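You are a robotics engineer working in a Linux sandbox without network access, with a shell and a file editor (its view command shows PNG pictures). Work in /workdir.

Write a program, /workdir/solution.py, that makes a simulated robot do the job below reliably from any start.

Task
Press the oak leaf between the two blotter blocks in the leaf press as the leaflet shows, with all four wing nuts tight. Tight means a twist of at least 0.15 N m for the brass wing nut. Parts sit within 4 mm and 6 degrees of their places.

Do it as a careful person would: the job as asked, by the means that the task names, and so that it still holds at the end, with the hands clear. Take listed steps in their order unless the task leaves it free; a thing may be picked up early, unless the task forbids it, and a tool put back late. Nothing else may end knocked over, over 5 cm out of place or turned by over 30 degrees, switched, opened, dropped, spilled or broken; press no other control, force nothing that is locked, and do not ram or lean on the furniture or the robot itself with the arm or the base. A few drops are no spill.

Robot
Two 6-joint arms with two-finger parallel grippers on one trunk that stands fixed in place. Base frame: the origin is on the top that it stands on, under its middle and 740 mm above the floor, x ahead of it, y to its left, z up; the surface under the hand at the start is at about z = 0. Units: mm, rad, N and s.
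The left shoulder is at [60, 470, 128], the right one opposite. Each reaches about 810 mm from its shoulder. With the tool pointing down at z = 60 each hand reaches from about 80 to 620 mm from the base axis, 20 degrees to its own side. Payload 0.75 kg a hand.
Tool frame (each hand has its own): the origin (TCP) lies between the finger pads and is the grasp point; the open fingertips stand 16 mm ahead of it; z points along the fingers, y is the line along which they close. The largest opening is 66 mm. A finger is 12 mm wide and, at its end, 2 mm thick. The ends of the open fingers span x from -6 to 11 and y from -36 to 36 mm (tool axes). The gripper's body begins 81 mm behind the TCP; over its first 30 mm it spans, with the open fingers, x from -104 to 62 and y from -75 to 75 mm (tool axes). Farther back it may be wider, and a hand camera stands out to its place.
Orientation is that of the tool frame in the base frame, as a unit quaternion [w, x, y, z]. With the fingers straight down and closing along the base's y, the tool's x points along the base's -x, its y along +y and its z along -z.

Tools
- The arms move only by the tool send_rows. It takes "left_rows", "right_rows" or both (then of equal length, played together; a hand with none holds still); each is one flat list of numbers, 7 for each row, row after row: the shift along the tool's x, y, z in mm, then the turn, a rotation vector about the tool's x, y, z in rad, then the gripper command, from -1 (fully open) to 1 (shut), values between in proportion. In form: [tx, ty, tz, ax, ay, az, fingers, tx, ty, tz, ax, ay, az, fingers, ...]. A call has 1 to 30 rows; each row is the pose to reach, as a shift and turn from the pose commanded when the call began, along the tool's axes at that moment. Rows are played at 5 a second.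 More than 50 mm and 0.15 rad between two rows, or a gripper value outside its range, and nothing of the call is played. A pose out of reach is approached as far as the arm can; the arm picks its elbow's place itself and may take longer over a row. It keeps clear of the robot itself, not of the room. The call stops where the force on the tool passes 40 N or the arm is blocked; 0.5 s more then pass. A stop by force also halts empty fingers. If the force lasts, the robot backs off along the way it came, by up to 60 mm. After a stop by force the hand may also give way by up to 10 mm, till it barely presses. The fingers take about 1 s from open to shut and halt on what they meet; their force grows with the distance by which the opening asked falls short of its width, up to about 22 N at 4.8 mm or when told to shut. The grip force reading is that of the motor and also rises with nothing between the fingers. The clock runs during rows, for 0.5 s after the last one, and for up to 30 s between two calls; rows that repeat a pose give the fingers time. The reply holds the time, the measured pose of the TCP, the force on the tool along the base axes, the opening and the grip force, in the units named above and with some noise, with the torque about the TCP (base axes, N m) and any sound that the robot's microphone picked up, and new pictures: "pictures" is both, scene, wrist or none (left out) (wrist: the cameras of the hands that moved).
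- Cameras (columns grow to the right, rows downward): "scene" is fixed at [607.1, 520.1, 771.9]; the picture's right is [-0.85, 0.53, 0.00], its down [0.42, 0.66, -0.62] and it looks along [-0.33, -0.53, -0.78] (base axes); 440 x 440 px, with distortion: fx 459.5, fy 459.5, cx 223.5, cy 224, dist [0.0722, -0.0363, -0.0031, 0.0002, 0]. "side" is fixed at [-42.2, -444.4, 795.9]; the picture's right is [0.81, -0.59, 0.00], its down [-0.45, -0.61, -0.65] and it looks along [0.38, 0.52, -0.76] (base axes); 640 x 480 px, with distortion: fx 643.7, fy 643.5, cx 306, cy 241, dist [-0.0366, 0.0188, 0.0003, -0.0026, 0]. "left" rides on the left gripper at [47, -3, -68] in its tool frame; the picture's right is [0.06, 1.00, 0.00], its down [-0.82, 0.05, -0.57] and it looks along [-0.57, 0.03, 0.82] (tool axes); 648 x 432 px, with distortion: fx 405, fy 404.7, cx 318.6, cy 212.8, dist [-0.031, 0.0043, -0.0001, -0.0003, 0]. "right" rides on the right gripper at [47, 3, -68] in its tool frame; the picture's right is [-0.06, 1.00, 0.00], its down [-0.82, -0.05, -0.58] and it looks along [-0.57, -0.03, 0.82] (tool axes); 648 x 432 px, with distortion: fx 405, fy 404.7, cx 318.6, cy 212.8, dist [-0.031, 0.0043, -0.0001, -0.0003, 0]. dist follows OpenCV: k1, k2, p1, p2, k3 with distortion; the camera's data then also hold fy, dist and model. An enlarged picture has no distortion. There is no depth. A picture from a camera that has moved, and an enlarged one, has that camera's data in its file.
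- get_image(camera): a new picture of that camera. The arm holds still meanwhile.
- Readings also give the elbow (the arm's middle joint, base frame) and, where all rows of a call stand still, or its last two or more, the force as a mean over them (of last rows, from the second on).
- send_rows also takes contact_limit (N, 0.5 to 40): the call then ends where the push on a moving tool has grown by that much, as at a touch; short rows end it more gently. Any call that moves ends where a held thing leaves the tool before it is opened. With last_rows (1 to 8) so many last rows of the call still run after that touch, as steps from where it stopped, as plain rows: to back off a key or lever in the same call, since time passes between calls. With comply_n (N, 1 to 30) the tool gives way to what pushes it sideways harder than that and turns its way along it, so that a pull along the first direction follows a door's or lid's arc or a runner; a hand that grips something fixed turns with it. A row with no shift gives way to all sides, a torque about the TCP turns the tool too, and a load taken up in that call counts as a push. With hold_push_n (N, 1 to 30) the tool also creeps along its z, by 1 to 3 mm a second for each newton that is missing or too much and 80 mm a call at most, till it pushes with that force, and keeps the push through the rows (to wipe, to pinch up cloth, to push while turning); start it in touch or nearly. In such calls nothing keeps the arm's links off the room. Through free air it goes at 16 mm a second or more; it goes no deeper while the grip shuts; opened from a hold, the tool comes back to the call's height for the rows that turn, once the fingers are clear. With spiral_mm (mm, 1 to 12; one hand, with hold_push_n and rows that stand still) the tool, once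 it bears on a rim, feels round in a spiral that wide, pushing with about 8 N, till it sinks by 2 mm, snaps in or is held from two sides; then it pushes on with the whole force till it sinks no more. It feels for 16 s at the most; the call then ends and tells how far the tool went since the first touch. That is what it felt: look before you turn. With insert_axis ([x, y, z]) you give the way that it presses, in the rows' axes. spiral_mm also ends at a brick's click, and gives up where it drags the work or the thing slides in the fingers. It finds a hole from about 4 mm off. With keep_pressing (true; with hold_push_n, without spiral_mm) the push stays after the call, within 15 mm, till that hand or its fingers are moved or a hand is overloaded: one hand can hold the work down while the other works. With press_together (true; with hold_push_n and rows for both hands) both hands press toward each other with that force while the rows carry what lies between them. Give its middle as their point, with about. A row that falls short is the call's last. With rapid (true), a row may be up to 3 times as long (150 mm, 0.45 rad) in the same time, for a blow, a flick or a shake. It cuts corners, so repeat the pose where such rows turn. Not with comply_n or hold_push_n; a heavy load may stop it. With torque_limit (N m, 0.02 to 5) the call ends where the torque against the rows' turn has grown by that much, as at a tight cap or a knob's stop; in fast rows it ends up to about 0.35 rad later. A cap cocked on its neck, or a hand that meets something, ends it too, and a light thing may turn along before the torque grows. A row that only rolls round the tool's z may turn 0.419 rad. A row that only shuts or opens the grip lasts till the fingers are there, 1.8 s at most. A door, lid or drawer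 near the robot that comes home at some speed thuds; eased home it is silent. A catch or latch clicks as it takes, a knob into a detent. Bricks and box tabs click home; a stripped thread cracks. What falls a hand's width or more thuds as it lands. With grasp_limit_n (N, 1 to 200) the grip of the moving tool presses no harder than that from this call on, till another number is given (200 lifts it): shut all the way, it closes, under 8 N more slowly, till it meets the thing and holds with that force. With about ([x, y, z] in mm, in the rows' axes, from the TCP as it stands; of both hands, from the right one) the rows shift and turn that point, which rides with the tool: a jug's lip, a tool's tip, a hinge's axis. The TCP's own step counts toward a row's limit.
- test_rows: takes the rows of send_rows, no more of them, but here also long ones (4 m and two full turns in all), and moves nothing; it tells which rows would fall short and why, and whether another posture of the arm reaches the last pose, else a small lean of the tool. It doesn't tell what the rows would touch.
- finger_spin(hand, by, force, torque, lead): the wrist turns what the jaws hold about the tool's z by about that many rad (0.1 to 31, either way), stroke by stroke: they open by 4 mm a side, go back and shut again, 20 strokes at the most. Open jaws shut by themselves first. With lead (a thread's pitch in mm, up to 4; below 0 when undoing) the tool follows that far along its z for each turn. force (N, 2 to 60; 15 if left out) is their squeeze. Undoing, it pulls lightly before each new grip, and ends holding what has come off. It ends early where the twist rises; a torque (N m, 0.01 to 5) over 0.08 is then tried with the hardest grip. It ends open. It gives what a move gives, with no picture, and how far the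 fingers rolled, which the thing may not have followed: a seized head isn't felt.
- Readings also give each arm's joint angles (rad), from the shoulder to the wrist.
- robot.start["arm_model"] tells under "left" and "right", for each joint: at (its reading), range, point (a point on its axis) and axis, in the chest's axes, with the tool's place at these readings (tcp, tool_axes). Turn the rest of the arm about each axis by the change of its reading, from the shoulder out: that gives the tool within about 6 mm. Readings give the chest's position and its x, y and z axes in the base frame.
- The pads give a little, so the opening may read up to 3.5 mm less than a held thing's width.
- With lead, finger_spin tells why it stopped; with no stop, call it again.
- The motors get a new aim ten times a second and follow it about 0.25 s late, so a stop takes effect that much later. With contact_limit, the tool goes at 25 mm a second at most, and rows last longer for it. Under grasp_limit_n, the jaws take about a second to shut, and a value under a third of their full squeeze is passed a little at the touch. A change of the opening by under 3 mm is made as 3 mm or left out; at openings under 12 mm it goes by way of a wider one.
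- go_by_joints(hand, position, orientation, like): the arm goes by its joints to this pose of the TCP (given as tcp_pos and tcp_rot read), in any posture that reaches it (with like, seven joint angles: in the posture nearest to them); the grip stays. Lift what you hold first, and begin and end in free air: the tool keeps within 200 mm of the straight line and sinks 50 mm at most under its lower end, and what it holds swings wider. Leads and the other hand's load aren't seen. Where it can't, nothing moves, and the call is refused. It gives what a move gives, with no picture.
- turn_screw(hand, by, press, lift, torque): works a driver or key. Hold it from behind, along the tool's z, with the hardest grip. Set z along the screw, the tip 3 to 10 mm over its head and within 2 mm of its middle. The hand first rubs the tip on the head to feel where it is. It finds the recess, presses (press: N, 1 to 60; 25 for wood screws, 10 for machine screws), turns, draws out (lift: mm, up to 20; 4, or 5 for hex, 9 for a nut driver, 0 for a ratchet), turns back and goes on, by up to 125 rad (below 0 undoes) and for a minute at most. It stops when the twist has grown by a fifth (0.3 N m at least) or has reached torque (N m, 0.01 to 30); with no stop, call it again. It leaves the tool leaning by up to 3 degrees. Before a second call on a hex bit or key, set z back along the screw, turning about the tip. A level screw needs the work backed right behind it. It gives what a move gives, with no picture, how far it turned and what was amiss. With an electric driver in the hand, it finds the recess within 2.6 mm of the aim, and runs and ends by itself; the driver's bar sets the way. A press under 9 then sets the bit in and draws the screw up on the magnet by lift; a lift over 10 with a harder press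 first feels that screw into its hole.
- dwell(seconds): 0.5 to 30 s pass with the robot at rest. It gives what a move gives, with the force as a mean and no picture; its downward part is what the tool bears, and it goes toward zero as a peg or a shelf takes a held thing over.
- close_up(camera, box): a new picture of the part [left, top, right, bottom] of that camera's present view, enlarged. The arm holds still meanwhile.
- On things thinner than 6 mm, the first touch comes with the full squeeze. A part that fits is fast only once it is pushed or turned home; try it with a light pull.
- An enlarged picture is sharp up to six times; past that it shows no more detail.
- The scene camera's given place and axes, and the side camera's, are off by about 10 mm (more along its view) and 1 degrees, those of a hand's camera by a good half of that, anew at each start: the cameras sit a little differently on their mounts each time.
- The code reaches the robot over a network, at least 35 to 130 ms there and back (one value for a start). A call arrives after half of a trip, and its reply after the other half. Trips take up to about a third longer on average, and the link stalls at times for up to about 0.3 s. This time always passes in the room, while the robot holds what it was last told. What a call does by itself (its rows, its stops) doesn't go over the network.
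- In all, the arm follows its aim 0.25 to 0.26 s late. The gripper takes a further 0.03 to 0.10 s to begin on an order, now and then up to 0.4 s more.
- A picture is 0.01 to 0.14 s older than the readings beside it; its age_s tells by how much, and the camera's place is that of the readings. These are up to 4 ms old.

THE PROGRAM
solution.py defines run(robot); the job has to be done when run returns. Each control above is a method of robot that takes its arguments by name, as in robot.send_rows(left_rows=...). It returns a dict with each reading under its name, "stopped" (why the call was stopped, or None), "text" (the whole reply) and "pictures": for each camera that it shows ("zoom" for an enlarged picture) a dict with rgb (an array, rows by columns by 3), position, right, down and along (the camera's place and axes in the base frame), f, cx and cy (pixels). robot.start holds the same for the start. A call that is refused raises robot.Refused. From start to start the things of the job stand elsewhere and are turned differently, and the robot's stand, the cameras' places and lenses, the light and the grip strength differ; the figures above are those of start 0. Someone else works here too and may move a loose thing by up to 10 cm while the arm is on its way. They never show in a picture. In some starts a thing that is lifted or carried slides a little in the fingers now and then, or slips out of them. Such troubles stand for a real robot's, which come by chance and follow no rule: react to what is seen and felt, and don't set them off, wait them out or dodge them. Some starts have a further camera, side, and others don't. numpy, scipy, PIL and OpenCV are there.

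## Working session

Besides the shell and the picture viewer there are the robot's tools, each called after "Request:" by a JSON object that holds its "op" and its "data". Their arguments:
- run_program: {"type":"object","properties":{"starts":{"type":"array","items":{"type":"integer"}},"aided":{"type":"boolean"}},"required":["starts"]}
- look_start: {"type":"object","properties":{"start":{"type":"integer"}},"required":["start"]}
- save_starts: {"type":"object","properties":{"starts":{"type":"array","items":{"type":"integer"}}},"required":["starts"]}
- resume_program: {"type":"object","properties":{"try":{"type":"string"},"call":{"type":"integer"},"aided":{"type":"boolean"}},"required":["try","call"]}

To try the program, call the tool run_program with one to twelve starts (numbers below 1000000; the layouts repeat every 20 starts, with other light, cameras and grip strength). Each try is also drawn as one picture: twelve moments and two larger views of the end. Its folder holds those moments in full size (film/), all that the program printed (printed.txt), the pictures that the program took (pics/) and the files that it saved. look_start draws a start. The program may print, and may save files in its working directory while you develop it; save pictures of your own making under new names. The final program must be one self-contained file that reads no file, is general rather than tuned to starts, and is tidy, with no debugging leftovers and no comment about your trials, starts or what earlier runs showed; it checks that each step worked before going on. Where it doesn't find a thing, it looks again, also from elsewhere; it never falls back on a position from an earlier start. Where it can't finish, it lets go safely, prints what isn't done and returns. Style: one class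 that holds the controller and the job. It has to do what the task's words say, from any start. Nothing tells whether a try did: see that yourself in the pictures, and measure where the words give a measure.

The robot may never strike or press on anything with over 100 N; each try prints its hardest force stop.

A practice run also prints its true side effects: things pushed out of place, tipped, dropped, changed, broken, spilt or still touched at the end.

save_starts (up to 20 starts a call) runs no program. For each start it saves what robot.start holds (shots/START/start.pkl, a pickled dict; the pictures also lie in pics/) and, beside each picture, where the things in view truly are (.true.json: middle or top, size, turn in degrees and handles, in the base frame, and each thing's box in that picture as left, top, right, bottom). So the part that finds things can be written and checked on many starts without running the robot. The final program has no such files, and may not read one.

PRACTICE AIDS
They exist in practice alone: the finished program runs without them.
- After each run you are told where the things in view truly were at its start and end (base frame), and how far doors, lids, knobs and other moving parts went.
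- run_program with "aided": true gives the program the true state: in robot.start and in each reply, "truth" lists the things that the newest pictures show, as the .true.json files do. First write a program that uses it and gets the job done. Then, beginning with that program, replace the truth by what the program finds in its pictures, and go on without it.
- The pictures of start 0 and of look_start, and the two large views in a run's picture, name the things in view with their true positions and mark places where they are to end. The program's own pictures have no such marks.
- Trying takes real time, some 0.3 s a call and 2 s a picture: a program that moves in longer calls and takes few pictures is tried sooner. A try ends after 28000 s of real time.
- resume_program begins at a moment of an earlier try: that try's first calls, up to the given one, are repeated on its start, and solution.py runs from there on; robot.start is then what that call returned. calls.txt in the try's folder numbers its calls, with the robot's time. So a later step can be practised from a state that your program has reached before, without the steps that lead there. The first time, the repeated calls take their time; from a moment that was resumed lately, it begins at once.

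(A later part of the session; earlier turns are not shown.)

```bash
cd /workdir && cat p1_geom.py p4_space.py dev/tail_dev.py dev/tail_drop.py dev/tail_a.py dev/tail_run.py dev/lib.py dev/build.py
```

```text
"""Press the oak leaf between two blotters in the leaf press and tighten its four wing nuts.

All poses are 4 x 4 matrices in the base frame, in mm and rad. The readings of the arms are off
by degrees, so the program first calibrates each arm and its camera on the press base. Every
part is then located by fitting its edges to pictures of the hand cameras.
"""
from contextlib import suppress
from copy import copy
from functools import lru_cache
from itertools import product
from types import SimpleNamespace

import cv2
import numpy as np
from numpy.linalg import inv, norm
from scipy.optimize import least_squares
from scipy.spatial.transform import Rotation

# ---------------------------------------------------------------------------------- poses


def pose(position=(0, 0, 0), rotation=np.eye(3)):
    T = np.eye(4)
    T[:3, :3], T[:3, 3] = rotation, position
    return T


def shift(x=0., y=0., z=0.):
    return pose((x, y, z))


def turn(x=0., y=0., z=0.):
    return pose(rotation=cv2.Rodrigues(np.array([x, y, z], float))[0])


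def twist(six):
    """The pose with this shift and rotation vector."""
    return shift(*six[:3]) @ turn(*six[3:])


def untwist(T):
    return np.r_[T[:3, 3], Rotation.from_matrix(T[:3, :3]).as_rotvec()]


def level(x, y, z, yaw):
    return shift(x, y, z) @ turn(z=yaw)


def yaw_of(T):
    return np.arctan2(T[1, 0] - T[0, 1], T[0, 0] + T[1, 1])


def tilt_of(T):
    return np.arccos(np.clip(T[2, 2], -1, 1))


def levelled(T):
    return level(*T[:3, 3], yaw_of(T))


def wrap(angle, period=2 * np.pi):
    return (angle + period / 2) % period - period / 2


def same_way(T, like):
    """The pose of a thing with two like ends, the way round that is closest to `like`."""
    return T if T[:3, 0] @ like[:3, 0] > 0 else T @ FLIP


def apply(T, points):
    return np.asarray(points, float) @ T[:3, :3].T + T[:3, 3]


DOWN = turn(y=np.pi)  # fingers down, the camera looking along x
FLIP = turn(z=np.pi)

# ----------------------------------------------------------------------------- kinematics

JOINTS = [0, 1, 3, 4, 5, 6]  # the entries of a reading that are real joints
SHOULDER, ROLL = np.eye(6)[[1, 5]]
LONGEST = 594.  # from the shoulder to the wrist
OPEN, SHUT = 67., -1.  # openings to ask of the fingers


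def make_arm(name, start):
    """An arm's geometry with all joints at zero, and its state. Both arms count angles alike."""
    model = start["arm_model"][name]
    at, points, axes, limits = (np.array(model[key], float)[JOINTS]
                                for key in ("at", "point", "axis", "range"))
    T, home_points, signs = shift(*np.round(start["chest position"])), [], []
    for angle, point, axis in zip(at, points, axes):
        home_points.append(apply(T, point))
        signs.append(np.sign((T[:3, :3] @ axis).sum()))
        T = T @ shift(*point) @ turn(*-angle * axis / norm(axis)) @ shift(*-point)
    _, shoulder, elbow, _, wrist, _ = home_points
    return SimpleNamespace(
        name=name, side=np.sign(shoulder[1]), sign=np.array(signs), limits=np.sort(limits.T * signs, 0),
        shoulder=shoulder, upper=(elbow - shoulder) * [1, 0, 1], fore=norm(wrist - elbow),
        hand=norm(apply(T, model["tcp"]) - wrist),
        q=at * signs, command=None, offset=np.zeros(6), opening=OPEN, gap=66.,
        load=None, parked=False)


def forward(arm, q):
    return (shift(*arm.shoulder) @ turn(z=q[0]) @ turn(y=q[1]) @ shift(*arm.upper) @ turn(y=q[2])
            @ shift(z=arm.fore) @ turn(z=q[3]) @ turn(y=q[4]) @ turn(z=q[5]) @ shift(z=arm.hand))


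def stretch(arm, T):
    """The distance from the shoulder to the wrist with the tool at T."""
    return norm(T[:3, 3] - arm.hand * T[:3, 2] - arm.shoulder)


def inverse(arm, T, like, longest=np.inf):
    """The joint angles that reach T, or come closest to it, with the wrist posture of `like`."""
    d, upper = T[:3, 3] - arm.hand * T[:3, 2] - arm.shoulder, norm(arm.upper)
    span = np.clip(norm(d), 50, min(upper + arm.fore - 1e-3, longest))
    heading, lean = np.arctan2(d[1], d[0]), np.arctan2(norm(d[:2]), d[2])
    upper_lean = (lean - np.arccos((span**2 + upper**2 - arm.fore**2) / (2 * span * upper))
                  - np.arctan2(arm.upper[0], arm.upper[2]))
    fore_lean = lean + np.arccos((span**2 + arm.fore**2 - upper**2) / (2 * span * arm.fore))
    W = turn(y=-fore_lean) @ turn(z=-heading) @ T
    options = np.array([[heading, upper_lean, fore_lean - upper_lean,
                         np.arctan2(s * W[1, 2], s * W[0, 2]), s * np.arccos(min(W[2, 2], 1)),
                         np.arctan2(s * W[2, 1], -s * W[2, 0])] for s in (1, -1)])
    return min(options, key=lambda q: norm((q - like)[3:5]))


def route(arm, q, goals, speed=1.):
    """Joint angles, a row apart, along straight lines from q through these poses."""
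    path = []
    for goal in goals:
        end, origin = inverse(arm, goal, q, LONGEST + 2), forward(arm, q)[:3, 3]
        rows = max(norm(goal[:3, 3] - origin) / 28, abs(end - q).max() / .1) / speed
        for share in (1 - np.cos(np.linspace(0, np.pi, int(rows) + 3)[1:])) / 2:
            between = q + share * (end - q)
            T = pose(origin + share * (goal[:3, 3] - origin), forward(arm, between)[:3, :3])
            path.append(inverse(arm, T, between, LONGEST + 2))
        q = end
    return path


def droop(arm, q):
    """How far each joint rests from its command: the middle and half the width of the dead band."""
    lever = (apply(turn(y=q[1]), arm.upper)[0] + arm.fore * np.sin(q[1] + q[2]) - 450) / 100
    weight = arm.load.weight if arm.load else 0
    return (np.array([0, -17 - 3.8 * lever - 4 * weight, -8.5 - 2.3 * weight, 0, 0, 0]) / 1000,
            np.array([2.5, 13.5 + 3.5 * lever, 7, 3, 3, 2.5]) / 1000)


def allowed(arm, q, margin):
    """The closest joint angles that keep this far from the joints' ends."""
    return np.clip(q, arm.limits[0] + margin, arm.limits[1] - margin)


def strain(arm, T):
    """The joint angles for T and how awkward they are, which is infinite out of reach."""
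    q = inverse(arm, T, [0, 0, 0, 0, 1.5, 0])
    span = stretch(arm, T)
    if span > LONGEST or q[4] < .35 or (allowed(arm, q - arm.offset, .1) != q - arm.offset).any():
        return q, np.inf
    return q, (max(span - 550, 0) / 20)**2 + .1 * q[5]**2 + .5 * q[3]**2

# ---------------------------------------------------------------------------------- space

MIDDLE = [(290, 30), (250, 110), (300, -70), (390, 50), (200, 0)]  # where to look for the press
SIDE = [(320, 250), (240, 250), (420, 270), (320, 140), (320, 370)]  # and for parts, on the left
STAGES = [*product((-45, 0, 45), (-38, 38)), *product((-85, -55, 55, 85), [0])]  # on the top plate


def finger_solids(gap):
    """The corners of both fingers in the tool frame."""
    finger = np.array([[9.6, 0, 16], [-.4, 0, 16], [9.6, 1.7, 16], [-.4, 1.7, 16], [23, 29, -50],
                       [-24, 29, -50], [-24, 6.5, -50], [23, 6.5, -50]]) + [0, gap / 2, 0]
    return [finger, finger * [1, -1, 1]]


@lru_cache
def hand_points(gap):
    """Points on the outside of the hand, in the tool frame."""
    points = [along(rectangle(83, 75, z) - [21, 0, 0], 20)[:, :3] for z in (-81, -130)]
    points += [rectangle(14, 14, -64) + [54, 0, 0], circle(50, -200)]
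    for finger in finger_solids(gap):
        edges = np.linspace(finger[:4], finger[[7, 6, 4, 5]], 14)
        points += [*edges, *(edges[:, ::2] + edges[:, 1::2]) / 2]
    return np.vstack(points)
import pickle,os,time,json
np.set_printoptions(precision=2,suppress=True,linewidth=180)
_fit=fit; FITS=[]
def fit(views,model,*a,**k):
    r=_fit(views,model,*a,**k)
    for v in views: v.__dict__.setdefault('fits',[]).append((inv(v.T)@r.T,model,r.share,r.support))
    return r
def draw(v,name):
    im=(v.rgb[:,:,::-1]*(.85+.15*v.free[...,None])).astype(np.uint8).copy(); best={}
    for f in getattr(v,'fits',[]):
        c=(v.T@f[0])[:2,3]; k=[k for k in best if k[0]==f[1].__name__ and norm(np.array(k[1])-c)<25]
        k=k[0] if k else (f[1].__name__,tuple(c))
        if k not in best or f[3]>best[k][3]*.9: best[k]=f
    for i,((C,model,share,sup),col) in enumerate(zip(best.values(),[(255,0,0),(0,0,255),(0,160,0),(255,0,255)]*19)):
        T=v.T@C
        for E,*_ in model(apply(inv(T),v.T[:3,3])):
            for u in project(v,apply(T,E[:,:3])).clip(-999,9999): cv2.circle(im,tuple(np.round(u*16).astype(int)),12,col,-1,cv2.LINE_AA,4)
        cv2.putText(im,'%s %.2f %d'%(model.__name__[:-6],share,sup),(5,40+18*i),0,.5,col,1,cv2.LINE_AA)
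    cv2.putText(im,name,(5,20),0,.6,(0,255,255),2)
    cv2.imwrite(name+'.jpg',im)
class Counter:
    def __init__(s,r): s.r=r; s.start=r.start; s.Refused=r.Refused; s.n=0; s.t=0; s.log=open('texts.txt','w')
    def __getattr__(s,k):
        def f(**kw):
            s.n+=1; r=getattr(s.r,k)(**kw); s.t=r.get('time',s.t); s.last=r
            print('##',s.n,k,{a:b for a,b in kw.items() if 'rows' not in a},[len(b)//7 for a,b in kw.items() if '_rows' in a and a!='last_rows'],'\n'+'\n'.join(l for l in r['text'].splitlines() if not l.startswith(('chest','left_elbow','right_elbow'))),file=s.log,flush=True)
            return r
        return f
class Pick(pickle.Pickler):
    def persistent_id(s,o): return o.__name__ if type(o)==type(draw) and o.__name__ in globals() else None
class Unpick(pickle.Unpickler):
    def persistent_load(s,n): return globals()[n]
class Dev(LeafPress):
    def __init__(s,robot):
        s.views=[]; s.signed=True; super().__init__(Counter(robot))
    def look(s,*a,**k):
        v=super().look(*a,**k); v.fits=[]; v.name='v%03d'%s.robot.n; s.flush(3); s.views.append(v); return v
    def flush(s,keep=0):
        while len(s.views)>keep:
            v=s.views.pop(0); draw(v,v.name)
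            d={k:x for k,x in v.__dict__.items() if k in('K','T','rgb','free','tool','q')}; d['arm']=v.arm.name
            if KEEP: np.savez_compressed(v.name+'.npz',**d)
    def checkpoint(s,step,row):
        s.troubles=getattr(s,'troubles',0)+(row>0)
        if s.robot.t>CAP or s.troubles>MOST: raise RuntimeError('dev cap')
        print('== %s %s call %d t %.0f real %.0f cpu %.0f'%(step[0].__name__,[getattr(a,'name',a) for a in step[1:]],s.robot.n,s.robot.t,time.time()-T0,time.process_time()),flush=True); s.save('c%d'%s.robot.n,True)
    def save(s,name,quiet=False):
        st={k:v for k,v in s.__dict__.items() if k not in('robot','views')}; st['n']=s.robot.n; st['start']=s.robot.start
        p=Pick(open(name+'.pkl','wb')); p.dump(st); del p; quiet or print('saved',name,'call',s.robot.n,'t',s.robot.t)
    @classmethod
    def load(cls,robot,f):
        s=cls.__new__(cls); st=Unpick(open('/workdir/runs/'+f+'.pkl','rb')).load(); s.robot=Counter(robot); s.robot.n=st.pop('n'); s.robot.start=st.pop('start'); s.views=[]; s.__dict__.update(st)
        if not st.get('signed'):
            for a in s.arms: a.q=a.q*a.sign; a.command=a.command*a.sign; a.offset=a.offset*a.sign
        s.__dict__.setdefault('missed',[]); s.turned=[s.turned.get(k,0) for k in range(4)] if type(s.turned) is dict else s.turned
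        s.signed=True; return s
KEEP=True; CAP=2600; MOST=7; T0=time.time()
def show(T): return np.r_[T[:3,3],np.degrees([yaw_of(T),tilt_of(T)])]

_log=open('log.txt','a'); _print=print
def print(*a,**k):
    if 'file' not in k: _print(*a,file=_log,flush=True)
    if 'file' in k or not str(a[0]).startswith('=='): _print(*a,**k)
def LOG(*a):
    if a: _print(*a,file=_log,flush=True)
class Dropper(Dev):
    """Drops things on purpose, and skips the running down of nuts."""
    def __init__(s,robot,most=5,p=.45,kinds=None):
        super().__init__(robot); s.rng=np.random.default_rng(int(1e4*abs(np.sum(robot.start['left_joint angles'])))+SEED); s.drops=most; s.p=p; s.kinds=kinds; s.armed=False
    def take(s,arm,part,grip):
        super().take(arm,part,grip)
        s.armed=s.drops>0 and s.rng.random()<s.p and (s.kinds is None or any(k in part.name for k in s.kinds)) and getattr(s,'last',None)!=part.name+str(len(s.mounted))
    def send(s,arm,commands,**o):
        if s.armed and arm.load and len(commands)>=8:
            s.armed=False; s.drops-=1; k=s.rng.integers(2,len(commands)-1); s.last=arm.load.name+str(len(s.mounted))
            chain=list(commands)[:k+3]; head=chain[:max(len(chain)-28,0)]
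            if head: super().send(arm,head)
            origin=inv(forward(arm,arm.command)); rest=chain[len(head):]
            s.play(arm,[[*untwist(origin@forward(arm,c)),arm.opening if i+len(head)<k else min(arm.gap+14,OPEN)] for i,c in enumerate(rest)],rapid=True)
            arm.command=rest[-1]; s.set_gap(arm,SHUT)
            LOG('DROP',arm.load.name,k,len(commands),show(s.tool(arm)),arm.gap)
            raise Trouble('dropped '+arm.load.name)
        super().send(arm,commands,**o)
    def run_down(s,stud): s.turned[stud]=RUN_DOWN
    def tighten(s): s.tight={0,1,2,3}
SEED=0; MOST=14
def run(robot):
    J=Dropper(robot)
    try: J.run()
    finally: J.flush()
def run(robot):
    J=Dev(robot)
    try: J.run()
    finally: J.flush()
import sys,pickle,json,glob,os; sys.path.insert(0,'/workdir/dev')
from mont import mont
exec(compile(''.join(open(f).read() for f in sorted(glob.glob('/workdir/p[0-9]_*.py'))),'/workdir/solution.py','exec'))
np.set_printoptions(precision=2,suppress=True,linewidth=180)
def quat(q): return Rotation.from_quat([q[1],q[2],q[3],q[0]]).as_matrix()
def draw(v,items,info=None,scale=1):
    im=cv2.resize(v.rgb[:,:,::-1].copy(),None,fx=scale,fy=scale,interpolation=cv2.INTER_CUBIC)
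    for (T,model),col in zip(items,[(255,0,0),(0,0,255),(0,160,0),(255,0,255)]*9):
      for E,*_ in model(apply(inv(T),v.T[:3,3])):
        if len(E):
            for u in project(v,apply(T,E[:,:3])).clip(-999,9999): cv2.circle(im,tuple(np.round(((u+.5)*scale-.5)*16).astype(int)),12,col,-1,cv2.LINE_AA,4)
    if info: cv2.putText(im,info,(5,20),0,.6,(0,0,255),2)
    return im
def load(f):
    d=np.load(f); rgb=d['rgb']
    log=np.log(cv2.GaussianBlur(rgb.astype(np.float32),(0,0),.7)+10)
    return SimpleNamespace(K=d['K'],T=d['T'],rgb=rgb,free=d['free'].copy(),tool=d['tool'],q=d['q'],tones=np.dstack([log.mean(2),log[...,0]-log[...,1],log[...,1]-log[...,2]]))
class Unpick(pickle.Unpickler):
    def persistent_load(s,n): return globals()[n]
def state(f): return Unpick(open('/workdir/runs/'+f+'.pkl','rb')).load()
def show(T): return np.r_[T[:3,3],np.degrees([yaw_of(T),tilt_of(T)])]

def LOG(*a): print(*a,flush=True)

def job(f):
    J=job0(f); J.__dict__.setdefault("missed",[]); J.turned=[J.turned.get(k,0) for k in range(4)] if type(J.turned) is dict else J.turned; return J
def job0(f):
    J=LeafPress.__new__(LeafPress); J.__dict__.update(state(f)); return J
import sys,glob
s=''.join(open(f).read() for f in sorted(glob.glob('/workdir/p[0-9]_*.py')))
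for t in sys.argv[1:]: s+='\n\n'+open(t).read()
open('/workdir/solution.py','w').write(s); compile(s,'solution.py','exec'); print(len(s.splitlines()),'lines')
```

```bash
cd /workdir && cat p2_vision.py p3_models.py
```

```text
# --------------------------------------------------------------------------------- vision
# A model maps the camera's place, in the part's frame, to groups of edge samples. A sample is a
# point and its tangent. A group also says what its edges look like: a "step" towards the inside,
# "any" step or a dark "line", in which mix of brightness, redness and yellowness, and how strong.

WIDE = (24, 16, 10, 6, 4, 3, 3)  # how many pixels far edges are sought in each round of a fit


def make_view(picture):
    """A picture without distortion, as brightness, redness and yellowness."""
    K = np.array([[picture["f"], 0, picture["cx"]],
                  [0, picture.get("fy", picture["f"]), picture["cy"]], [0, 0, 1]])
    rgb = picture["rgb"]
    if "dist" in picture:
        maps = cv2.initUndistortRectifyMap(K, np.array(picture["dist"], float), None, K,
                                           rgb.shape[1::-1], cv2.CV_32FC1)
        rgb = cv2.remap(rgb, *maps, cv2.INTER_CUBIC, borderMode=cv2.BORDER_REPLICATE)
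    axes = np.transpose([picture["right"], picture["down"], picture["along"]])
    log = np.log(cv2.GaussianBlur(rgb.astype(np.float32), (0, 0), .7) + 10)
    return SimpleNamespace(
        K=K, T=pose(picture["position"], Rotation.from_matrix(axes).as_matrix()), rgb=rgb,
        tones=np.dstack([log.mean(2), log[..., 0] - log[..., 1], log[..., 1] - log[..., 2]]),
        free=np.ones(rgb.shape[:2], np.uint8))


def project(view, points):
    seen = apply(inv(view.T), points)
    return seen[..., :2] / np.maximum(seen[..., 2:], 1) * np.diag(view.K)[:2] + view.K[:2, 2]


def on_plane(view, pixel, z):
    """Where the ray of this pixel comes down to the height z."""
    ray = view.T[:3, :3] @ inv(view.K) @ [*pixel, 1]
    return view.T[:3, 3] + ray * (z - view.T[2, 3]) / ray[2]


def sample(image, pixels):
    return cv2.remap(image, pixels.astype(np.float32), None, cv2.INTER_LINEAR,
                     borderMode=cv2.BORDER_REPLICATE)


def visible(view, pixels):
    return cv2.remap(view.free, pixels.astype(np.float32), None, cv2.INTER_NEAREST) > 0


def hide(view, *bodies):
    """The view without what the convex hulls of these sets of points cover."""
    view = copy(view)
    view.free = view.free.copy()
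    for points in bodies:
        hull = cv2.convexHull(project(view, points).clip(-5000, 5000).round().astype(np.int32))
        cv2.fillConvexPoly(view.free, hull, 0)
        cv2.polylines(view.free, [hull], True, 0, 7)
    return view


def along(corners, step, closed=True):
    """Edge samples along a polygon."""
    corners = np.asarray(corners, float)
    corners = np.vstack([corners, corners[:1]]) if closed else corners
    sides = np.diff(corners, axis=0)
    lengths = norm(sides, axis=1) + 1e-9
    ends = np.cumsum(lengths)
    count = max(1, round(ends[-1] / step))
    s = (np.arange(count) + .5) * ends[-1] / count
    k = np.searchsorted(ends, s)
    tangents = sides[k] / lengths[k, None]
    return np.hstack([corners[k + 1] - (ends[k] - s)[:, None] * tangents, tangents])


def rectangle(a, b, z=0.):
    return np.array([[a, b, z], [-a, b, z], [-a, -b, z], [a, -b, z]], float)


def circle(radius, z, centre=(0, 0), count=20):
    angles = np.arange(count) * 2 * np.pi / count
    return np.c_[centre[0] + radius * np.cos(angles), centre[1] + radius * np.sin(angles),
                 np.full(count, z)]


def silhouette(solids, eye, step):
    """Edge samples around a union of convex solids, each given by its corners."""
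    ahead = np.vstack(solids).mean(0) - eye
    ahead /= norm(ahead)
    right = np.cross(ahead, np.eye(3)[np.argmin(abs(ahead))])
    axes = np.array([right, np.cross(ahead, right), ahead * norm(right)]).T

    def flatten(points):
        seen = (points - eye) @ axes
        return 1000 * seen[:, :2] / seen[:, 2:]

    rims = [solid[cv2.convexHull(flatten(solid).astype(np.float32), clockwise=True,
                                 returnPoints=False)[:, 0]] for solid in solids]
    edges = []
    for rim in rims:
        samples = along(rim, step)
        for other in rims:
            if other is not rim:
                corners = flatten(other)
                sides = np.roll(corners, -1, 0) - corners
                d = flatten(samples[:, :3])[:, None] - corners
                outside = (sides[:, 0] * d[..., 1] - sides[:, 1] * d[..., 0]) / norm(sides, axis=1)
                samples = samples[outside.max(1) > 1]
        edges.append(samples)
    return np.vstack(edges)


def find_edges(view, T, model, reach):
    """Rows of a model point, the pixel where its edge shows, the edge's normal and a weight."""
    found = []
    steps = np.arange(-reach - 3, reach + 4.)
    for samples, kind, mix, strength in model(apply(inv(T), view.T[:3, 3])):
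        if not len(samples):
            continue
        pixels = project(view, apply(T, samples[:, :3]))
        tangents = project(view, apply(T, samples[:, :3] + .1 * samples[:, 3:])) - pixels
        tangents /= norm(tangents, axis=1, keepdims=True) + 1e-12
        normals = tangents[:, ::-1] * [1, -1]
        grid = pixels[:, None] + steps[:, None] * normals[:, None]
        tones = sum(sample(view.tones, grid + k * tangents[:, None]) for k in (-1, 0, 1)) / 3
        bias, tones = .75 * (tones[:, 4:-2, 0] - tones[:, 2:-4, 0]) * (kind != "line"), tones * mix
        if kind == "line":
            score = ((tones[:, 6:] + tones[:, :-6]) / 2 - tones[:, 3:-3]).sum(2)
        else:
            rise = tones[:, 4:-2] - tones[:, 2:-4]
            score = rise.sum(2) if kind == "step" else norm(rise, axis=2)
        free = visible(view, grid)
        free = free[:, 1:-5] & free[:, 5:-1]
        peak = (score[:, 1:-1] >= score[:, 2:]) & (score[:, 1:-1] >= score[:, :-2]) & free[:, 1:-1]
        rating = np.where(peak, score[:, 1:-1], 0) * np.exp(-.5 * (steps[4:-4] / reach)**2)
        i, j = np.arange(len(samples)), 1 + rating.argmax(1)
        before, height, after = score[i, j - 1], score[i, j], score[i, j + 1]
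        bend = np.minimum(before - 2 * height + after, -1e-9)
        offset = steps[3 + j] + bias[i, j] + np.clip((before - after) / 2 / bend, -.5, .5)
        weight = np.clip(height / strength - .3, 0, 1) * peak[i, j - 1]
        rows = np.c_[samples[:, :3], pixels + offset[:, None] * normals, normals, weight]
        found.append(rows[free[:, reach]])
    return np.vstack(found)


def fit(views, model, guess, spread, reaches=(16, 10, 6, 4, 3, 3), begin=None):
    """Fit a model's edges to the views. `spread` is how unsure the guess is, along its axes."""
    T, prior = guess if begin is None else begin, 1 / np.square(spread)
    for reach in reaches:
        edges = [find_edges(view, T, model, reach) for view in views]

        def misses(T):
            return np.concatenate([((project(view, apply(T, rows[:, :3])) - rows[:, 3:5])
                                    * rows[:, 5:7]).sum(1) for view, rows in zip(views, edges)])

        strength = np.concatenate([rows[:, 7] for rows in edges])
        miss, step, away = misses(T), np.zeros(6), untwist(inv(guess) @ T)
        J = np.transpose([(misses(T @ twist(d)) - miss) / d.sum()
                          for d in np.diag([1e-2] * 3 + [1e-4] * 3)])
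        for scale in np.maximum(reach / np.array([1.5, 3, 5, 5]), .6):
            weight = strength / (1 + ((miss + J @ step) / scale)**2)**2 / scale**2
            information = (J.T * weight) @ J
            step = -np.linalg.solve(information + np.diag(prior), J.T @ (weight * miss) + prior * away)
        T = T @ twist(step)
    support = strength[abs(misses(T)) < 1.3].sum()
    return SimpleNamespace(T=T, support=support, share=support / max(len(miss), 1),
                           information=information)


def best(fits):
    return max(fits, key=lambda found: found.support, default=None)


def from_above(view, z, xs, ys):
    """The view's tones on a level grid at the height z, and where they are usable."""
    X, Y = np.meshgrid(xs, ys)
    points = np.dstack([X, Y, np.full_like(X, z)])
    pixels = project(view, points)
    free = cv2.erode(visible(view, pixels).astype(np.uint8), np.ones((5, 5))) > 0
    free &= norm(points[..., :2] - view.T[:2, 3], axis=2) < 2.2 * (view.T[2, 3] - z)
    pixel_size = norm(points.mean((0, 1)) - view.T[:3, 3]) / view.K[0, 0]
    tones = cv2.GaussianBlur(view.tones, (0, 0), max(.4 * (xs[1] - xs[0]) / pixel_size, .3))
    return cv2.GaussianBlur(sample(tones, pixels), (0, 0), .7), free


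def edge_maps(tones, free, kind, mix, strength, slack):
    """How well an edge shows within `slack` cells of every cell, for 24 directions."""
    dy, dx = np.gradient(tones * np.float32(mix), axis=(0, 1))
    maps = []
    for angle in np.arange(24, dtype=np.float32) * np.float32(np.pi / 12):
        c, s = np.cos(angle), np.sin(angle)
        rise, cross = c * dx + s * dy, c * dy - s * dx
        if kind == "line":
            gy, gx = np.gradient(rise.sum(2))
            score = 6 * (c * gx + s * gy) - 4 * abs(c * gy - s * gx)
        elif kind == "step":
            score = 2 * (rise.sum(2) - abs(cross.sum(2)))
        else:
            score = 2 * (norm(rise, axis=2) - norm(cross, axis=2))
        score = cv2.dilate(np.clip(score / strength, 0, 1) * free, np.ones((2 * slack + 1,) * 2))
        maps.append(cv2.GaussianBlur(np.where(free, score, .3).astype(np.float32), (0, 0), slack))
    return np.array(maps)


def vote(maps, samples, cell, margin):
    """How well level edge samples show when they are shifted to each cell within the margin."""
    places = (samples[:, :2] / cell).round().astype(int).clip(-margin, margin) + margin
    bins = (np.arctan2(samples[:, 3], -samples[:, 4]) * 12 / np.pi).round().astype(int) % 24
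    rows, columns = np.array(maps.shape[1:]) - 2 * margin
    return sum(maps[k, j:j + rows, i:i + columns] for (i, j), k in zip(places, bins))


def candidates(view, model, point, count, period=np.pi, reach=330):
    """The level poses within reach of a point, at its height, at which a flat model shows best."""
    steps, margin = np.arange(-reach, reach, 1.5), 45
    tones, free = from_above(view, point[2], point[0] + steps, point[1] + steps)
    if not free.any():
        return []
    xs, ys = point[0] + steps[free.any(0)], point[1] + steps[free.any(1)]
    crop, yaws, votes = np.ix_(free.any(1), free.any(0)), np.arange(0, period, np.pi / 36), 0
    for samples, *look in model(np.array([0, 0, 1e4])):
        samples = samples[abs(samples[:, 2]) < 10].reshape(-1, 3)
        if len(samples):
            maps = np.pad(edge_maps(tones[crop], free[crop], *look, 2)[:, ::2, ::2],
                          [(0, 0), (margin, margin), (margin, margin)], constant_values=.3)
            votes += np.array([vote(maps, apply(turn(z=yaw), samples).reshape(-1, 6), 3, margin)
                               for yaw in yaws])
    poses = []
    for _ in range(count):
        k, j, i = np.unravel_index(votes.argmax(), votes.shape)
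        poses.append(level(xs[2 * i], ys[2 * j], point[2], yaws[k]))
        votes[abs(wrap(yaws - yaws[k], period)) < .3, max(j - 6, 0):j + 7, max(i - 6, 0):i + 7] = 0
    return poses


def slanted_candidates(view, model, point, period):
    """Likely poses of a flat model that may lean on something near a point."""
    poses, seen = [], copy(view)
    for slope, heading in [(0, 0), *product((.35, .7), np.arange(8) * np.pi / 4)]:
        plane = shift(*point) @ turn(slope * np.cos(heading), slope * np.sin(heading))
        seen.T = inv(plane) @ view.T
        poses += [plane @ T for T in candidates(seen, model, np.zeros(3), 2, period, 140)]
    return poses


def spots(view, z):
    """The places at the height z where something small and coloured shows, the clearest first."""
    xs, ys = np.arange(40, 580, 1.5), np.arange(-480, 500, 1.5)
    tones, free = from_above(view, z, xs, ys)
    dy, dx = np.gradient(tones * np.float32([.3, .5, 1]), axis=(0, 1))
    weight = free / ((dx**2 + dy**2).sum(2) + .05**2)
    xx, yy, xy = (cv2.GaussianBlur((a * b).sum(2) * weight, (0, 0), 6)
                  for a, b in ((dx, dx), (dy, dy), (dx, dy)))
    score = xx + yy - np.hypot(xx - yy, 2 * xy)
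    j, i = np.nonzero((score == cv2.dilate(score, np.ones((21, 21)))) & (score > .08))
    return [np.array([xs[i[k]], ys[j[k]], z]) for k in np.argsort(-score[j, i])]


def solid_candidates(view, model, point, poses, reach, count):
    """Those of the poses, moved sideways by up to `reach`, at which a small model shows best."""
    cell, margin = .6, 60
    steps = cell * np.arange(-round(reach / cell) - margin, round(reach / cell) + margin + 1)
    eye = view.T[:3, 3]
    tones, free = from_above(view, point[2], point[0] + steps, point[1] + steps)
    maps, rated = edge_maps(tones, free, *model(eye)[0][1:], 1), []
    for T in poses:
        samples = model(apply(inv(T), eye))[0][0]
        rays = apply(T, [samples[:, :3], samples[:, :3] + samples[:, 3:]]) - eye
        here, ahead = eye - point + rays * (point[2] - eye[2]) / rays[..., 2:]
        votes = vote(maps, np.c_[here, ahead - here], cell, margin) / len(samples)
        j, i = np.unravel_index(votes.argmax(), votes.shape)
        rated.append((votes.max(), shift(steps[margin + i], steps[margin + j]) @ T))
    return sorted(rated, key=lambda pair: -pair[0])[:count]


def whitener(found, floor):
    """The matrix that scales the error of a fitted pose to standard deviations."""
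    covariance = 9 * inv(found.information + 1e-4 * np.eye(6)) + np.diag(np.square(floor))
    return inv(np.linalg.cholesky(covariance))

# ---------------------------------------------------------------------------------- parts
# A flat part's frame lies in the middle of its top face, x along its length. A nut's frame lies
# in the middle of its boss's top face, x along its wings and z the way they point.

BOARD_TOP, BASE_TOP = 9., 30.
STUDS = rectangle(89, 39)
STUD_HEIGHT, STUD_RADIUS, HOLE_RADIUS = 41.5, 3., 3.75
PLATE_THICKNESS, BLOTTER_THICKNESS, BASE_THICKNESS = 14., 9., 21.
BOSS_RADIUS, BOSS_HEIGHT, BORE_RADIUS, WING_HALF = 7.5, 10., 3.4, 1.8
PITCH = 1.
FIRST_TURN = 5.2  # as far as the wrist can roll in one go
RUN_DOWN = 2 * np.pi * 5.6 / PITCH  # the turn that leaves a nut half a millimetre short of tight
BACKLASH = .35  # how far the fingers roll before they meet the wings
TWIST = .33  # N m to tighten to, since the nuts take load off each other and friction adds to the reading
WING_TIP = 5.5  # the height of the flats at the wings' ends
WING = np.array([(6.9, -7), (12.2, -4.4), (17.5, 1.8), (17.9, 3.7), (17.9, 7.4), (17, 9.7),
                 (14.7, 10.8), (11, 10.8), (9.6, 9.6), (5.7, 0)])
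KNOB_HEIGHT = 23.
KNOB = np.array([(15.6 * np.cos(a), KNOB_HEIGHT + 10.3 * np.sin(a)) for a in np.linspace(-1.2, 1.2, 7)])
LEAF = np.array([(-55.7, 1), (-46, 6.8), (-40, 9.6), (-34, 11), (-30, 10.3), (-28, 9), (-20, 15.5),
                 (-12.5, 19.8), (-7, 21), (-2, 19.5), (1, 16.5), (2, 14.3), (10, 21.8), (15, 25),
                 (19.5, 26.1), (24, 24.5), (28, 20), (29.8, 15.2), (35, 21), (41.5, 23.2), (47, 21),
                 (52, 15.5), (55.4, 9.5), (58, 11), (62, 9.7), (66, 5), (67.5, 0)]) * 1.01 - [5.65, 0]
LOBES = [(13.9, -1, 52), (-12.6, -1, 43), (36.3, -1, 47)]


def slab_edges(half_length, half_width, thickness, eye):
    """A slab's top edges that face away from the eye, those that face it, and its visible feet."""
    far, near = [np.zeros((0, 6))], [np.zeros((0, 6))]
    corners = rectangle(half_length, half_width)
    for a, b in zip(corners, np.roll(corners, -1, 0)):
        (far if np.cross(b - a, eye - a)[2] > 0 else near).append(along([a, b], 4, False)[1:-1])
    near = np.vstack(near)
    return np.vstack(far), near, near - [0, 0, thickness, 0, 0, 0]


def stud_edges(eye, lowest):
    sides = []
    for stud in STUDS:
        aside = np.cross([0, 0, 1], eye - stud)
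        aside *= STUD_RADIUS / norm(aside)
        low, high = stud + [0, 0, lowest], stud + [0, 0, STUD_HEIGHT - 2]
        sides += [along([low + aside, high + aside], 3, False),
                  along([high - aside, low - aside], 3, False)]
    return np.vstack(sides)


def base_model(eye):
    far, _, _ = slab_edges(105, 55, BASE_THICKNESS, eye)
    return [(along(rectangle(76.2, 30.3), 4), "line", (1, 0, 0), .06),
            (far, "step", (0, 1, 0), .03), (stud_edges(eye, 6), "step", (.2, -1, -1), .08)]


def blotter_model(eye):
    far, near, feet = slab_edges(74, 28, BLOTTER_THICKNESS, eye)
    return [(far, "step", (1, -.5, -.5), .15), (near, "step", (1, 0, 0), .08),
            (feet, "step", (.3, -1, -1), .15)]


def leaf_model(eye):
    outline = np.vstack([LEAF * [1, -1], LEAF[-2::-1]])
    edges = along(np.c_[outline, np.full(len(outline), -.5)], 2)
    return [(edges[::2], "step", (0, 1, .3), .08), (edges[1::2], "any", (.5, 1, 1), .07)]


def plate_model(eye):
    far, near, _ = slab_edges(105, 55, PLATE_THICKNESS, eye)
    holes = np.vstack([along(circle(HOLE_RADIUS, 0, stud), 1.6) for stud in STUDS])
    return [(far, "any", (.5, 1, 1), .05), (near, "step", (1, 0, 0), .15),
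            (holes, "step", (-1, 0, 0), .25), (knob_edges(eye), "any", (.5, 1, 1), .15)]


def knob_edges(eye):
    return silhouette([np.vstack([circle(*ring) for ring in KNOB])], eye, 3)


def stud_model(eye):
    """A stud above the top plate, in the frame of its tip."""
    stud = np.vstack([circle(STUD_RADIUS, -.4), circle(STUD_RADIUS, -7)])
    return [(silhouette([stud], eye, .8), "step", (.2, -1, -1), .08)]


def nut_solids():
    boss = np.vstack([circle(BOSS_RADIUS, 0), circle(BOSS_RADIUS, -BOSS_HEIGHT)])
    wing = np.vstack([np.insert(WING, 1, y, axis=1) for y in (WING_HALF, -WING_HALF)])
    return [boss, wing, wing * [-1, 1, 1]]


NUT = nut_solids()
NUT_POINTS = np.vstack(NUT)


def nut_model(eye):
    edges, rise = [silhouette(NUT, eye, 1.2)], eye[2] / norm(eye)
    if rise > .6 or rise < -.4:
        edges.append(along(circle(BORE_RADIUS, 0 if rise > 0 else -BOSS_HEIGHT), 1.2))
    return [(np.vstack(edges), "any", (.6, 1, 1), .15)]


def nut_poses(x, y, floor):
    """The ways in which a nut can stand or lie around this point."""
    poses = [level(x, y, floor + BOSS_HEIGHT, yaw) for yaw in np.arange(18) * np.pi / 18]
    for pitch, height in ((90, 7.3), (110, 6.8)):
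        poses += [level(x, y, floor + height, yaw) @ turn(x=np.radians(pitch))
                  for yaw in np.arange(30) * np.pi / 15]
    return poses


def finger_model(gap):
    """The outline of the fingers' ends, in the tool frame, as the hand's own camera sees it."""
    corners = np.array([[16.8, 16.5, -19], [9.6, 1.65, 16], [9.6, 0, 16], [-.4, 0, 16],
                        [-13.1, 3.5, -19]]) + [0, gap / 2, 0]
    samples = np.vstack([along(corners, 1.2, False), along(corners[::-1] * [1, -1, 1], 1.2, False)])
    return lambda eye: [(samples, "step", (-1, 0, 0), .15)]


def box_points(half_length, half_width, thickness):
    rim = along(rectangle(half_length, half_width), 20)[:, :3]
    rim = np.vstack([rim, rectangle(half_length, half_width)])
    return np.vstack([rim, rim - [0, 0, thickness]])


def make_part(name, model, points, handles, squeeze, weight=0., **more):
    """`points` span its body. A handle is a place to grip it: x, z and the width there."""
    return SimpleNamespace(name=name, model=model, points=points, thickness=-points[:, 2].min(),
                           handles=handles, squeeze=squeeze, weight=weight,
                           T=None, home=None, tried=[], misses=0, **more)


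def make_blotter(name):
    return make_part(name, blotter_model, box_points(74, 28, BLOTTER_THICKNESS),
                     [(x, -2, 56) for x in (0, -22, 22, -44, 44)], 10, rest=30, period=np.pi, depth=4.5)


def make_leaf():
    return make_part("leaf", leaf_model, box_points(62, 26, 2), LOBES, 10,
                     rest=23, period=2 * np.pi, depth=5.5)


def make_plate():
    return make_part("top plate", plate_model, box_points(105, 55, PLATE_THICKNESS),
                     [(0, KNOB_HEIGHT, 31)], 200, 1.4, rest=33, period=np.pi, depth=8)


def make_nut(T):
    nut = make_part("wing nut", nut_model, NUT_POINTS, [], 15)
    nut.T = T
    return nut


def make_grip(T, width, push=0, side=0, rough=False):
    """The tool's pose in a part's frame, the part's width there, how far to press the fingers on
    the ground, from which side a grip on the faces comes, and whether the part may turn in it."""
    return SimpleNamespace(T=T, width=width, opening=min(max(width + 11, 24), OPEN),
                           push=push, side=side, rough=rough)


def grasp(point, yaw, lean, depth, aside=3.):
    """The tool's pose with a point `depth` behind the fingers' ends and `aside` towards the camera."""
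    return level(*point, yaw) @ DOWN @ turn(y=lean) @ shift(-aside, 0, depth - 16)


def tip_grips(T, pitches=range(-120, 91, 10)):
    """The grips on the wing tips of a nut at T, turned about the wings, each with how bad it is."""
    hold = (4.5, 3) if tilt_of(T) > .8 else (6.5, 1)
    return [(make_grip(grasp((0, 0, WING_TIP), yaw, np.radians(pitch), *hold), 2 * WING[:, 0].max()),
             (pitch / (45 if pitch < 0 else 30))**2 + 8 * (not -100 <= pitch <= 70))
            for yaw in (np.pi / 2, -np.pi / 2) for pitch in pitches]


def rough_grips(T):
    """The grips from above on whatever they meet of a nut at T, each with how bad it is."""
    grips = []
    for yaw, lean in product(np.arange(24) * np.pi / 12, np.radians([0, 15, -15, 30, -30])):
        points = apply(turn(z=-yaw) @ T, NUT_POINTS)
        ends = [np.average(points, 0, np.exp(side * (points[:, 1] - points[0, 1]) / 2)) for side in (1, -1)]
        middle = np.mean(ends, 0)
        tool = grasp(apply(turn(z=yaw), middle), yaw, lean, (middle[2] - points[:, 2].min() - 1) / np.cos(lean), 4)
        grips.append((make_grip(inv(T) @ tool, np.ptp(points[:, 1]), rough=True),
                      16 + .7 * norm((ends[0] - ends[1]) * [1, 0, .5])))
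    return grips
```

```bash
cd /workdir && cut -c1-170 runs/049_start32/log.txt | head -90; ls runs/049_start32 | head -80
```

```text
== survey [] call 0 t 0 real 0 cpu 1
misfit0 0.6657797785640535 11 [319.82 -77.44  30.61 179.31   0.  ]
misfit 0.6637322214810748 11 [319.81 -77.43  30.6  179.31   0.  ]
== take_stock [] call 32 t 87 real 93 cpu 17
lower blotter [253.   177.    30.98  91.12   0.  ]
leaf [343.17 178.92  24.37 -88.79   0.  ]
upper blotter [434.99 180.75  28.14  91.09   0.  ]
== add_part ['lower blotter'] call 39 t 104 real 110 cpu 19
lower blotter [253.13 178.06  30.54  91.09   0.  ]
 refit 1.0 65 [ 0.92 -0.18  0.36 -0.04  0.19  0.11]
 at [ 0.31  0.27 -0.96]
 gap 55.3 56
 held lower blotter 1.0 [ 0.   -0.    0.65 -0.16  0.11  0.11] 55.3
 aside 1.0 56 [-0.44  0.31  0.15]
 held lower blotter 1.0 [ 0.    0.    0.02 -0.    0.06 -0.  ] 55.3
 press 1.0 27 [-0.   -0.08 -0.77  0.04]
Trying again: the press is not where it was
 find press 0.98 342 [320.03 -77.57  31.29 179.55   0.  ]
== add_part ['lower blotter'] call 74 t 158 real 158 cpu 22
  slanted [(np.float64(1.0), 223), (np.float64(1.0), 223), (np.float64(1.0), 222), (np.float64(1.0), 222), (np.float64(0.82), 211), (np.float64(0.82), 211), (np.float64(0
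lower blotter [253.58 176.89  31.47  91.     0.  ]
== add_part ['lower blotter'] call 79 t 166 real 172 cpu 29
lower blotter [253.13 176.76  30.7   90.98   0.  ]
 refit 1.0 65 [ 0.74 -0.4   0.41  0.01  0.24  0.06]
 at [ 1.61 -0.12 -1.36]
 gap 55.3 56
 held lower blotter 1.0 [-0.   -0.21  0.41 -0.13  0.13  0.1 ] 55.3
 aside 1.0 55 [-0.77  0.01 -0.07]
 held lower blotter 1.0 [ 0.    0.01  0.03 -0.01  0.06 -0.01] 55.3
 press 1.0 29 [-0.   -0.29 -1.41 -0.22]
Trying again: the press is not where it was
 find press 0.98 340 [320.14 -77.65  31.03 179.5    0.  ]
== add_part ['lower blotter'] call 116 t 230 real 226 cpu 32
  slanted [(np.float64(1.0), 223), (np.float64(1.0), 223), (np.float64(1.0), 223), (np.float64(1.0), 223), (np.float64(1.0), 223), (np.float64(1.0), 223), (np.float64(1.0
lower blotter [253.16 177.01  31.24  91.16   0.  ]
== add_part ['lower blotter'] call 121 t 239 real 244 cpu 41
lower blotter [252.89 176.99  31.4   91.13   0.  ]
 refit 1.0 65 [ 0.7  -0.65 -0.57 -0.17  0.26  0.09]
 at [ 1.51 -0.03 -1.  ]
 gap 55.3 56
DROP lower blotter 6 16 [ 282.68   70.61   87.35 -138.67  149.33] 0.0
Trying again: dropped lower blotter
 find press 0.97 340 [320.13 -77.56  31.23 179.51   0.  ]
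== add_part ['lower blotter'] call 145 t 288 real 278 cpu 43
  slanted [(np.float64(0.99), 211), (np.float64(0.99), 211), (np.float64(0.99), 211), (np.float64(0.99), 211), (np.float64(0.99), 211), (np.float64(0.99), 211), (np.float
lower blotter [265.14 140.44  30.71  74.37   8.7 ]
== add_part ['lower blotter'] call 151 t 299 real 295 cpu 51
lower blotter [265.17 140.78  30.58  74.3    0.  ]
 refit 0.65 41 [ 3.72  0.15 -0.19 -0.68 -0.65  1.29]
 at [  9.26  -0.48 -11.86]
 gap 0.0 56
Trying again: the fingers missed the lower blotter
 find press 0.97 340 [319.85 -77.62  31.13 179.53   0.  ]
== add_part ['lower blotter'] call 170 t 340 real 327 cpu 52
  slanted [(np.float64(1.0), 223), (np.float64(1.0), 223), (np.float64(1.0), 223), (np.float64(1.0), 223), (np.float64(1.0), 223), (np.float64(1.0), 223), (np.float64(1.0
lower blotter [265.2  140.17  30.49  74.32   8.51]
== add_part ['lower blotter'] call 176 t 351 real 342 cpu 60
lower blotter [265.18 140.61  30.56  74.28   0.  ]
 refit 0.66 42 [ 3.66  0.37 -0.83 -0.57 -0.57  1.27]
 at [ 4.16  0.41 -4.68]
 gap 55.3 56
 held lower blotter 1.0 [ 0.   -0.06  2.12 -0.49 -7.97 -0.36] 55.3
 aside 1.0 56 [-0.67 -0.32 -0.17]
 held lower blotter 0.98 [ 0.    0.01  0.03 -0.    0.01 -0.  ] 55.3
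 press 1.0 26 [ 0.   -0.26 -0.19 -0.23]
Trying again: the press is not where it was
 find press 0.98 341 [319.92 -77.74  31.26 179.53   0.  ]
== add_part ['lower blotter'] call 212 t 416 real 402 cpu 62
  slanted [(np.float64(1.0), 223), (np.float64(1.0), 223), (np.float64(1.0), 223), (np.float64(1.0), 223), (np.float64(1.0), 223), (np.float64(1.0), 223), (np.float64(1.0
lower blotter [265.27 138.86  30.04  75.35   8.28]
== add_part ['lower blotter'] call 217 t 425 real 424 cpu 71
lower blotter [265.11 139.19  30.38  75.38   0.  ]
 refit 0.65 40 [ 3.51  0.04 -0.55 -0.7  -0.66  1.21]
 at [ 13.8    0.38 -17.55]
 gap 0.0 56
Trying again: the fingers missed the lower blotter
 find press 0.98 341 [319.82 -77.63  30.99 179.53   0.  ]
== add_part ['lower blotter'] call 240 t 470 real 460 cpu 72
  slanted [(np.float64(1.0), 223), (np.float64(1.0), 223), (np.float64(1.0), 223), (np.float64(1.0), 223), (np.float64(1.0), 223), (np.float64(1.0), 223), (np.float64(1.0
lower blotter [265.17 138.84  30.68  75.43   8.49]
== add_part ['lower blotter'] call 246 t 481 real 478 cpu 80
lower blotter [265.22 138.91  30.17  75.36   0.  ]
 refit 0.65 41 [ 3.83  0.43 -0.21 -0.73 -0.72  1.32]
 at [  9.84  -0.18 -11.95]
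 gap 0.0 56
Trying again: the fingers missed the lower blotter
 find press 0.97 340 [319.91 -77.63  31.28 179.52   0.  ]
== add_part ['lower blotter'] call 267 t 524 real 511 cpu 81
  slanted [(np.float64(1.0), 223), (np.float64(1.0), 223), (np.float64(1.0), 223), (np.float64(1.0), 223), (np.float64(1.0), 223), (np.float64(1.0), 223), (np.float64(1.0
lower blotter [265.16 138.8   30.26  75.39   8.38]
c0.pkl
c116.pkl
c121.pkl
c145.pkl
c151.pkl
c170.pkl
c176.pkl
c212.pkl
c217.pkl
c240.pkl
c246.pkl
c267.pkl
c294.pkl
c298.pkl
c32.pkl
c331.pkl
c336.pkl
c367.pkl
c372.pkl
c39.pkl
c407.pkl
c412.pkl
c443.pkl
c448.pkl
c483.pkl
c488.pkl
c519.pkl
c524.pkl
c565.pkl
c570.pkl
c74.pkl
c79.pkl
calls.txt
film
film.png
log.txt
pics
printed.txt
solution.py
texts.txt
v009.jpg
v009.npz
v012.jpg
v012.npz
v014.jpg
v014.npz
v016.jpg
v016.npz
v018.jpg
v018.npz
v020.jpg
v020.npz
v024.jpg
v024.npz
v026.jpg
v026.npz
v028.jpg
v028.npz
v030.jpg
v030.npz
v032.jpg
v032.npz
v035.jpg
v035.npz
v037.jpg
v037.npz
v039.jpg
v039.npz
v041.jpg
v041.npz
v043.jpg
v043.npz
v056.jpg
v056.npz
v058.jpg
v058.npz
v074.jpg
v074.npz
v077.jpg
v077.npz
```

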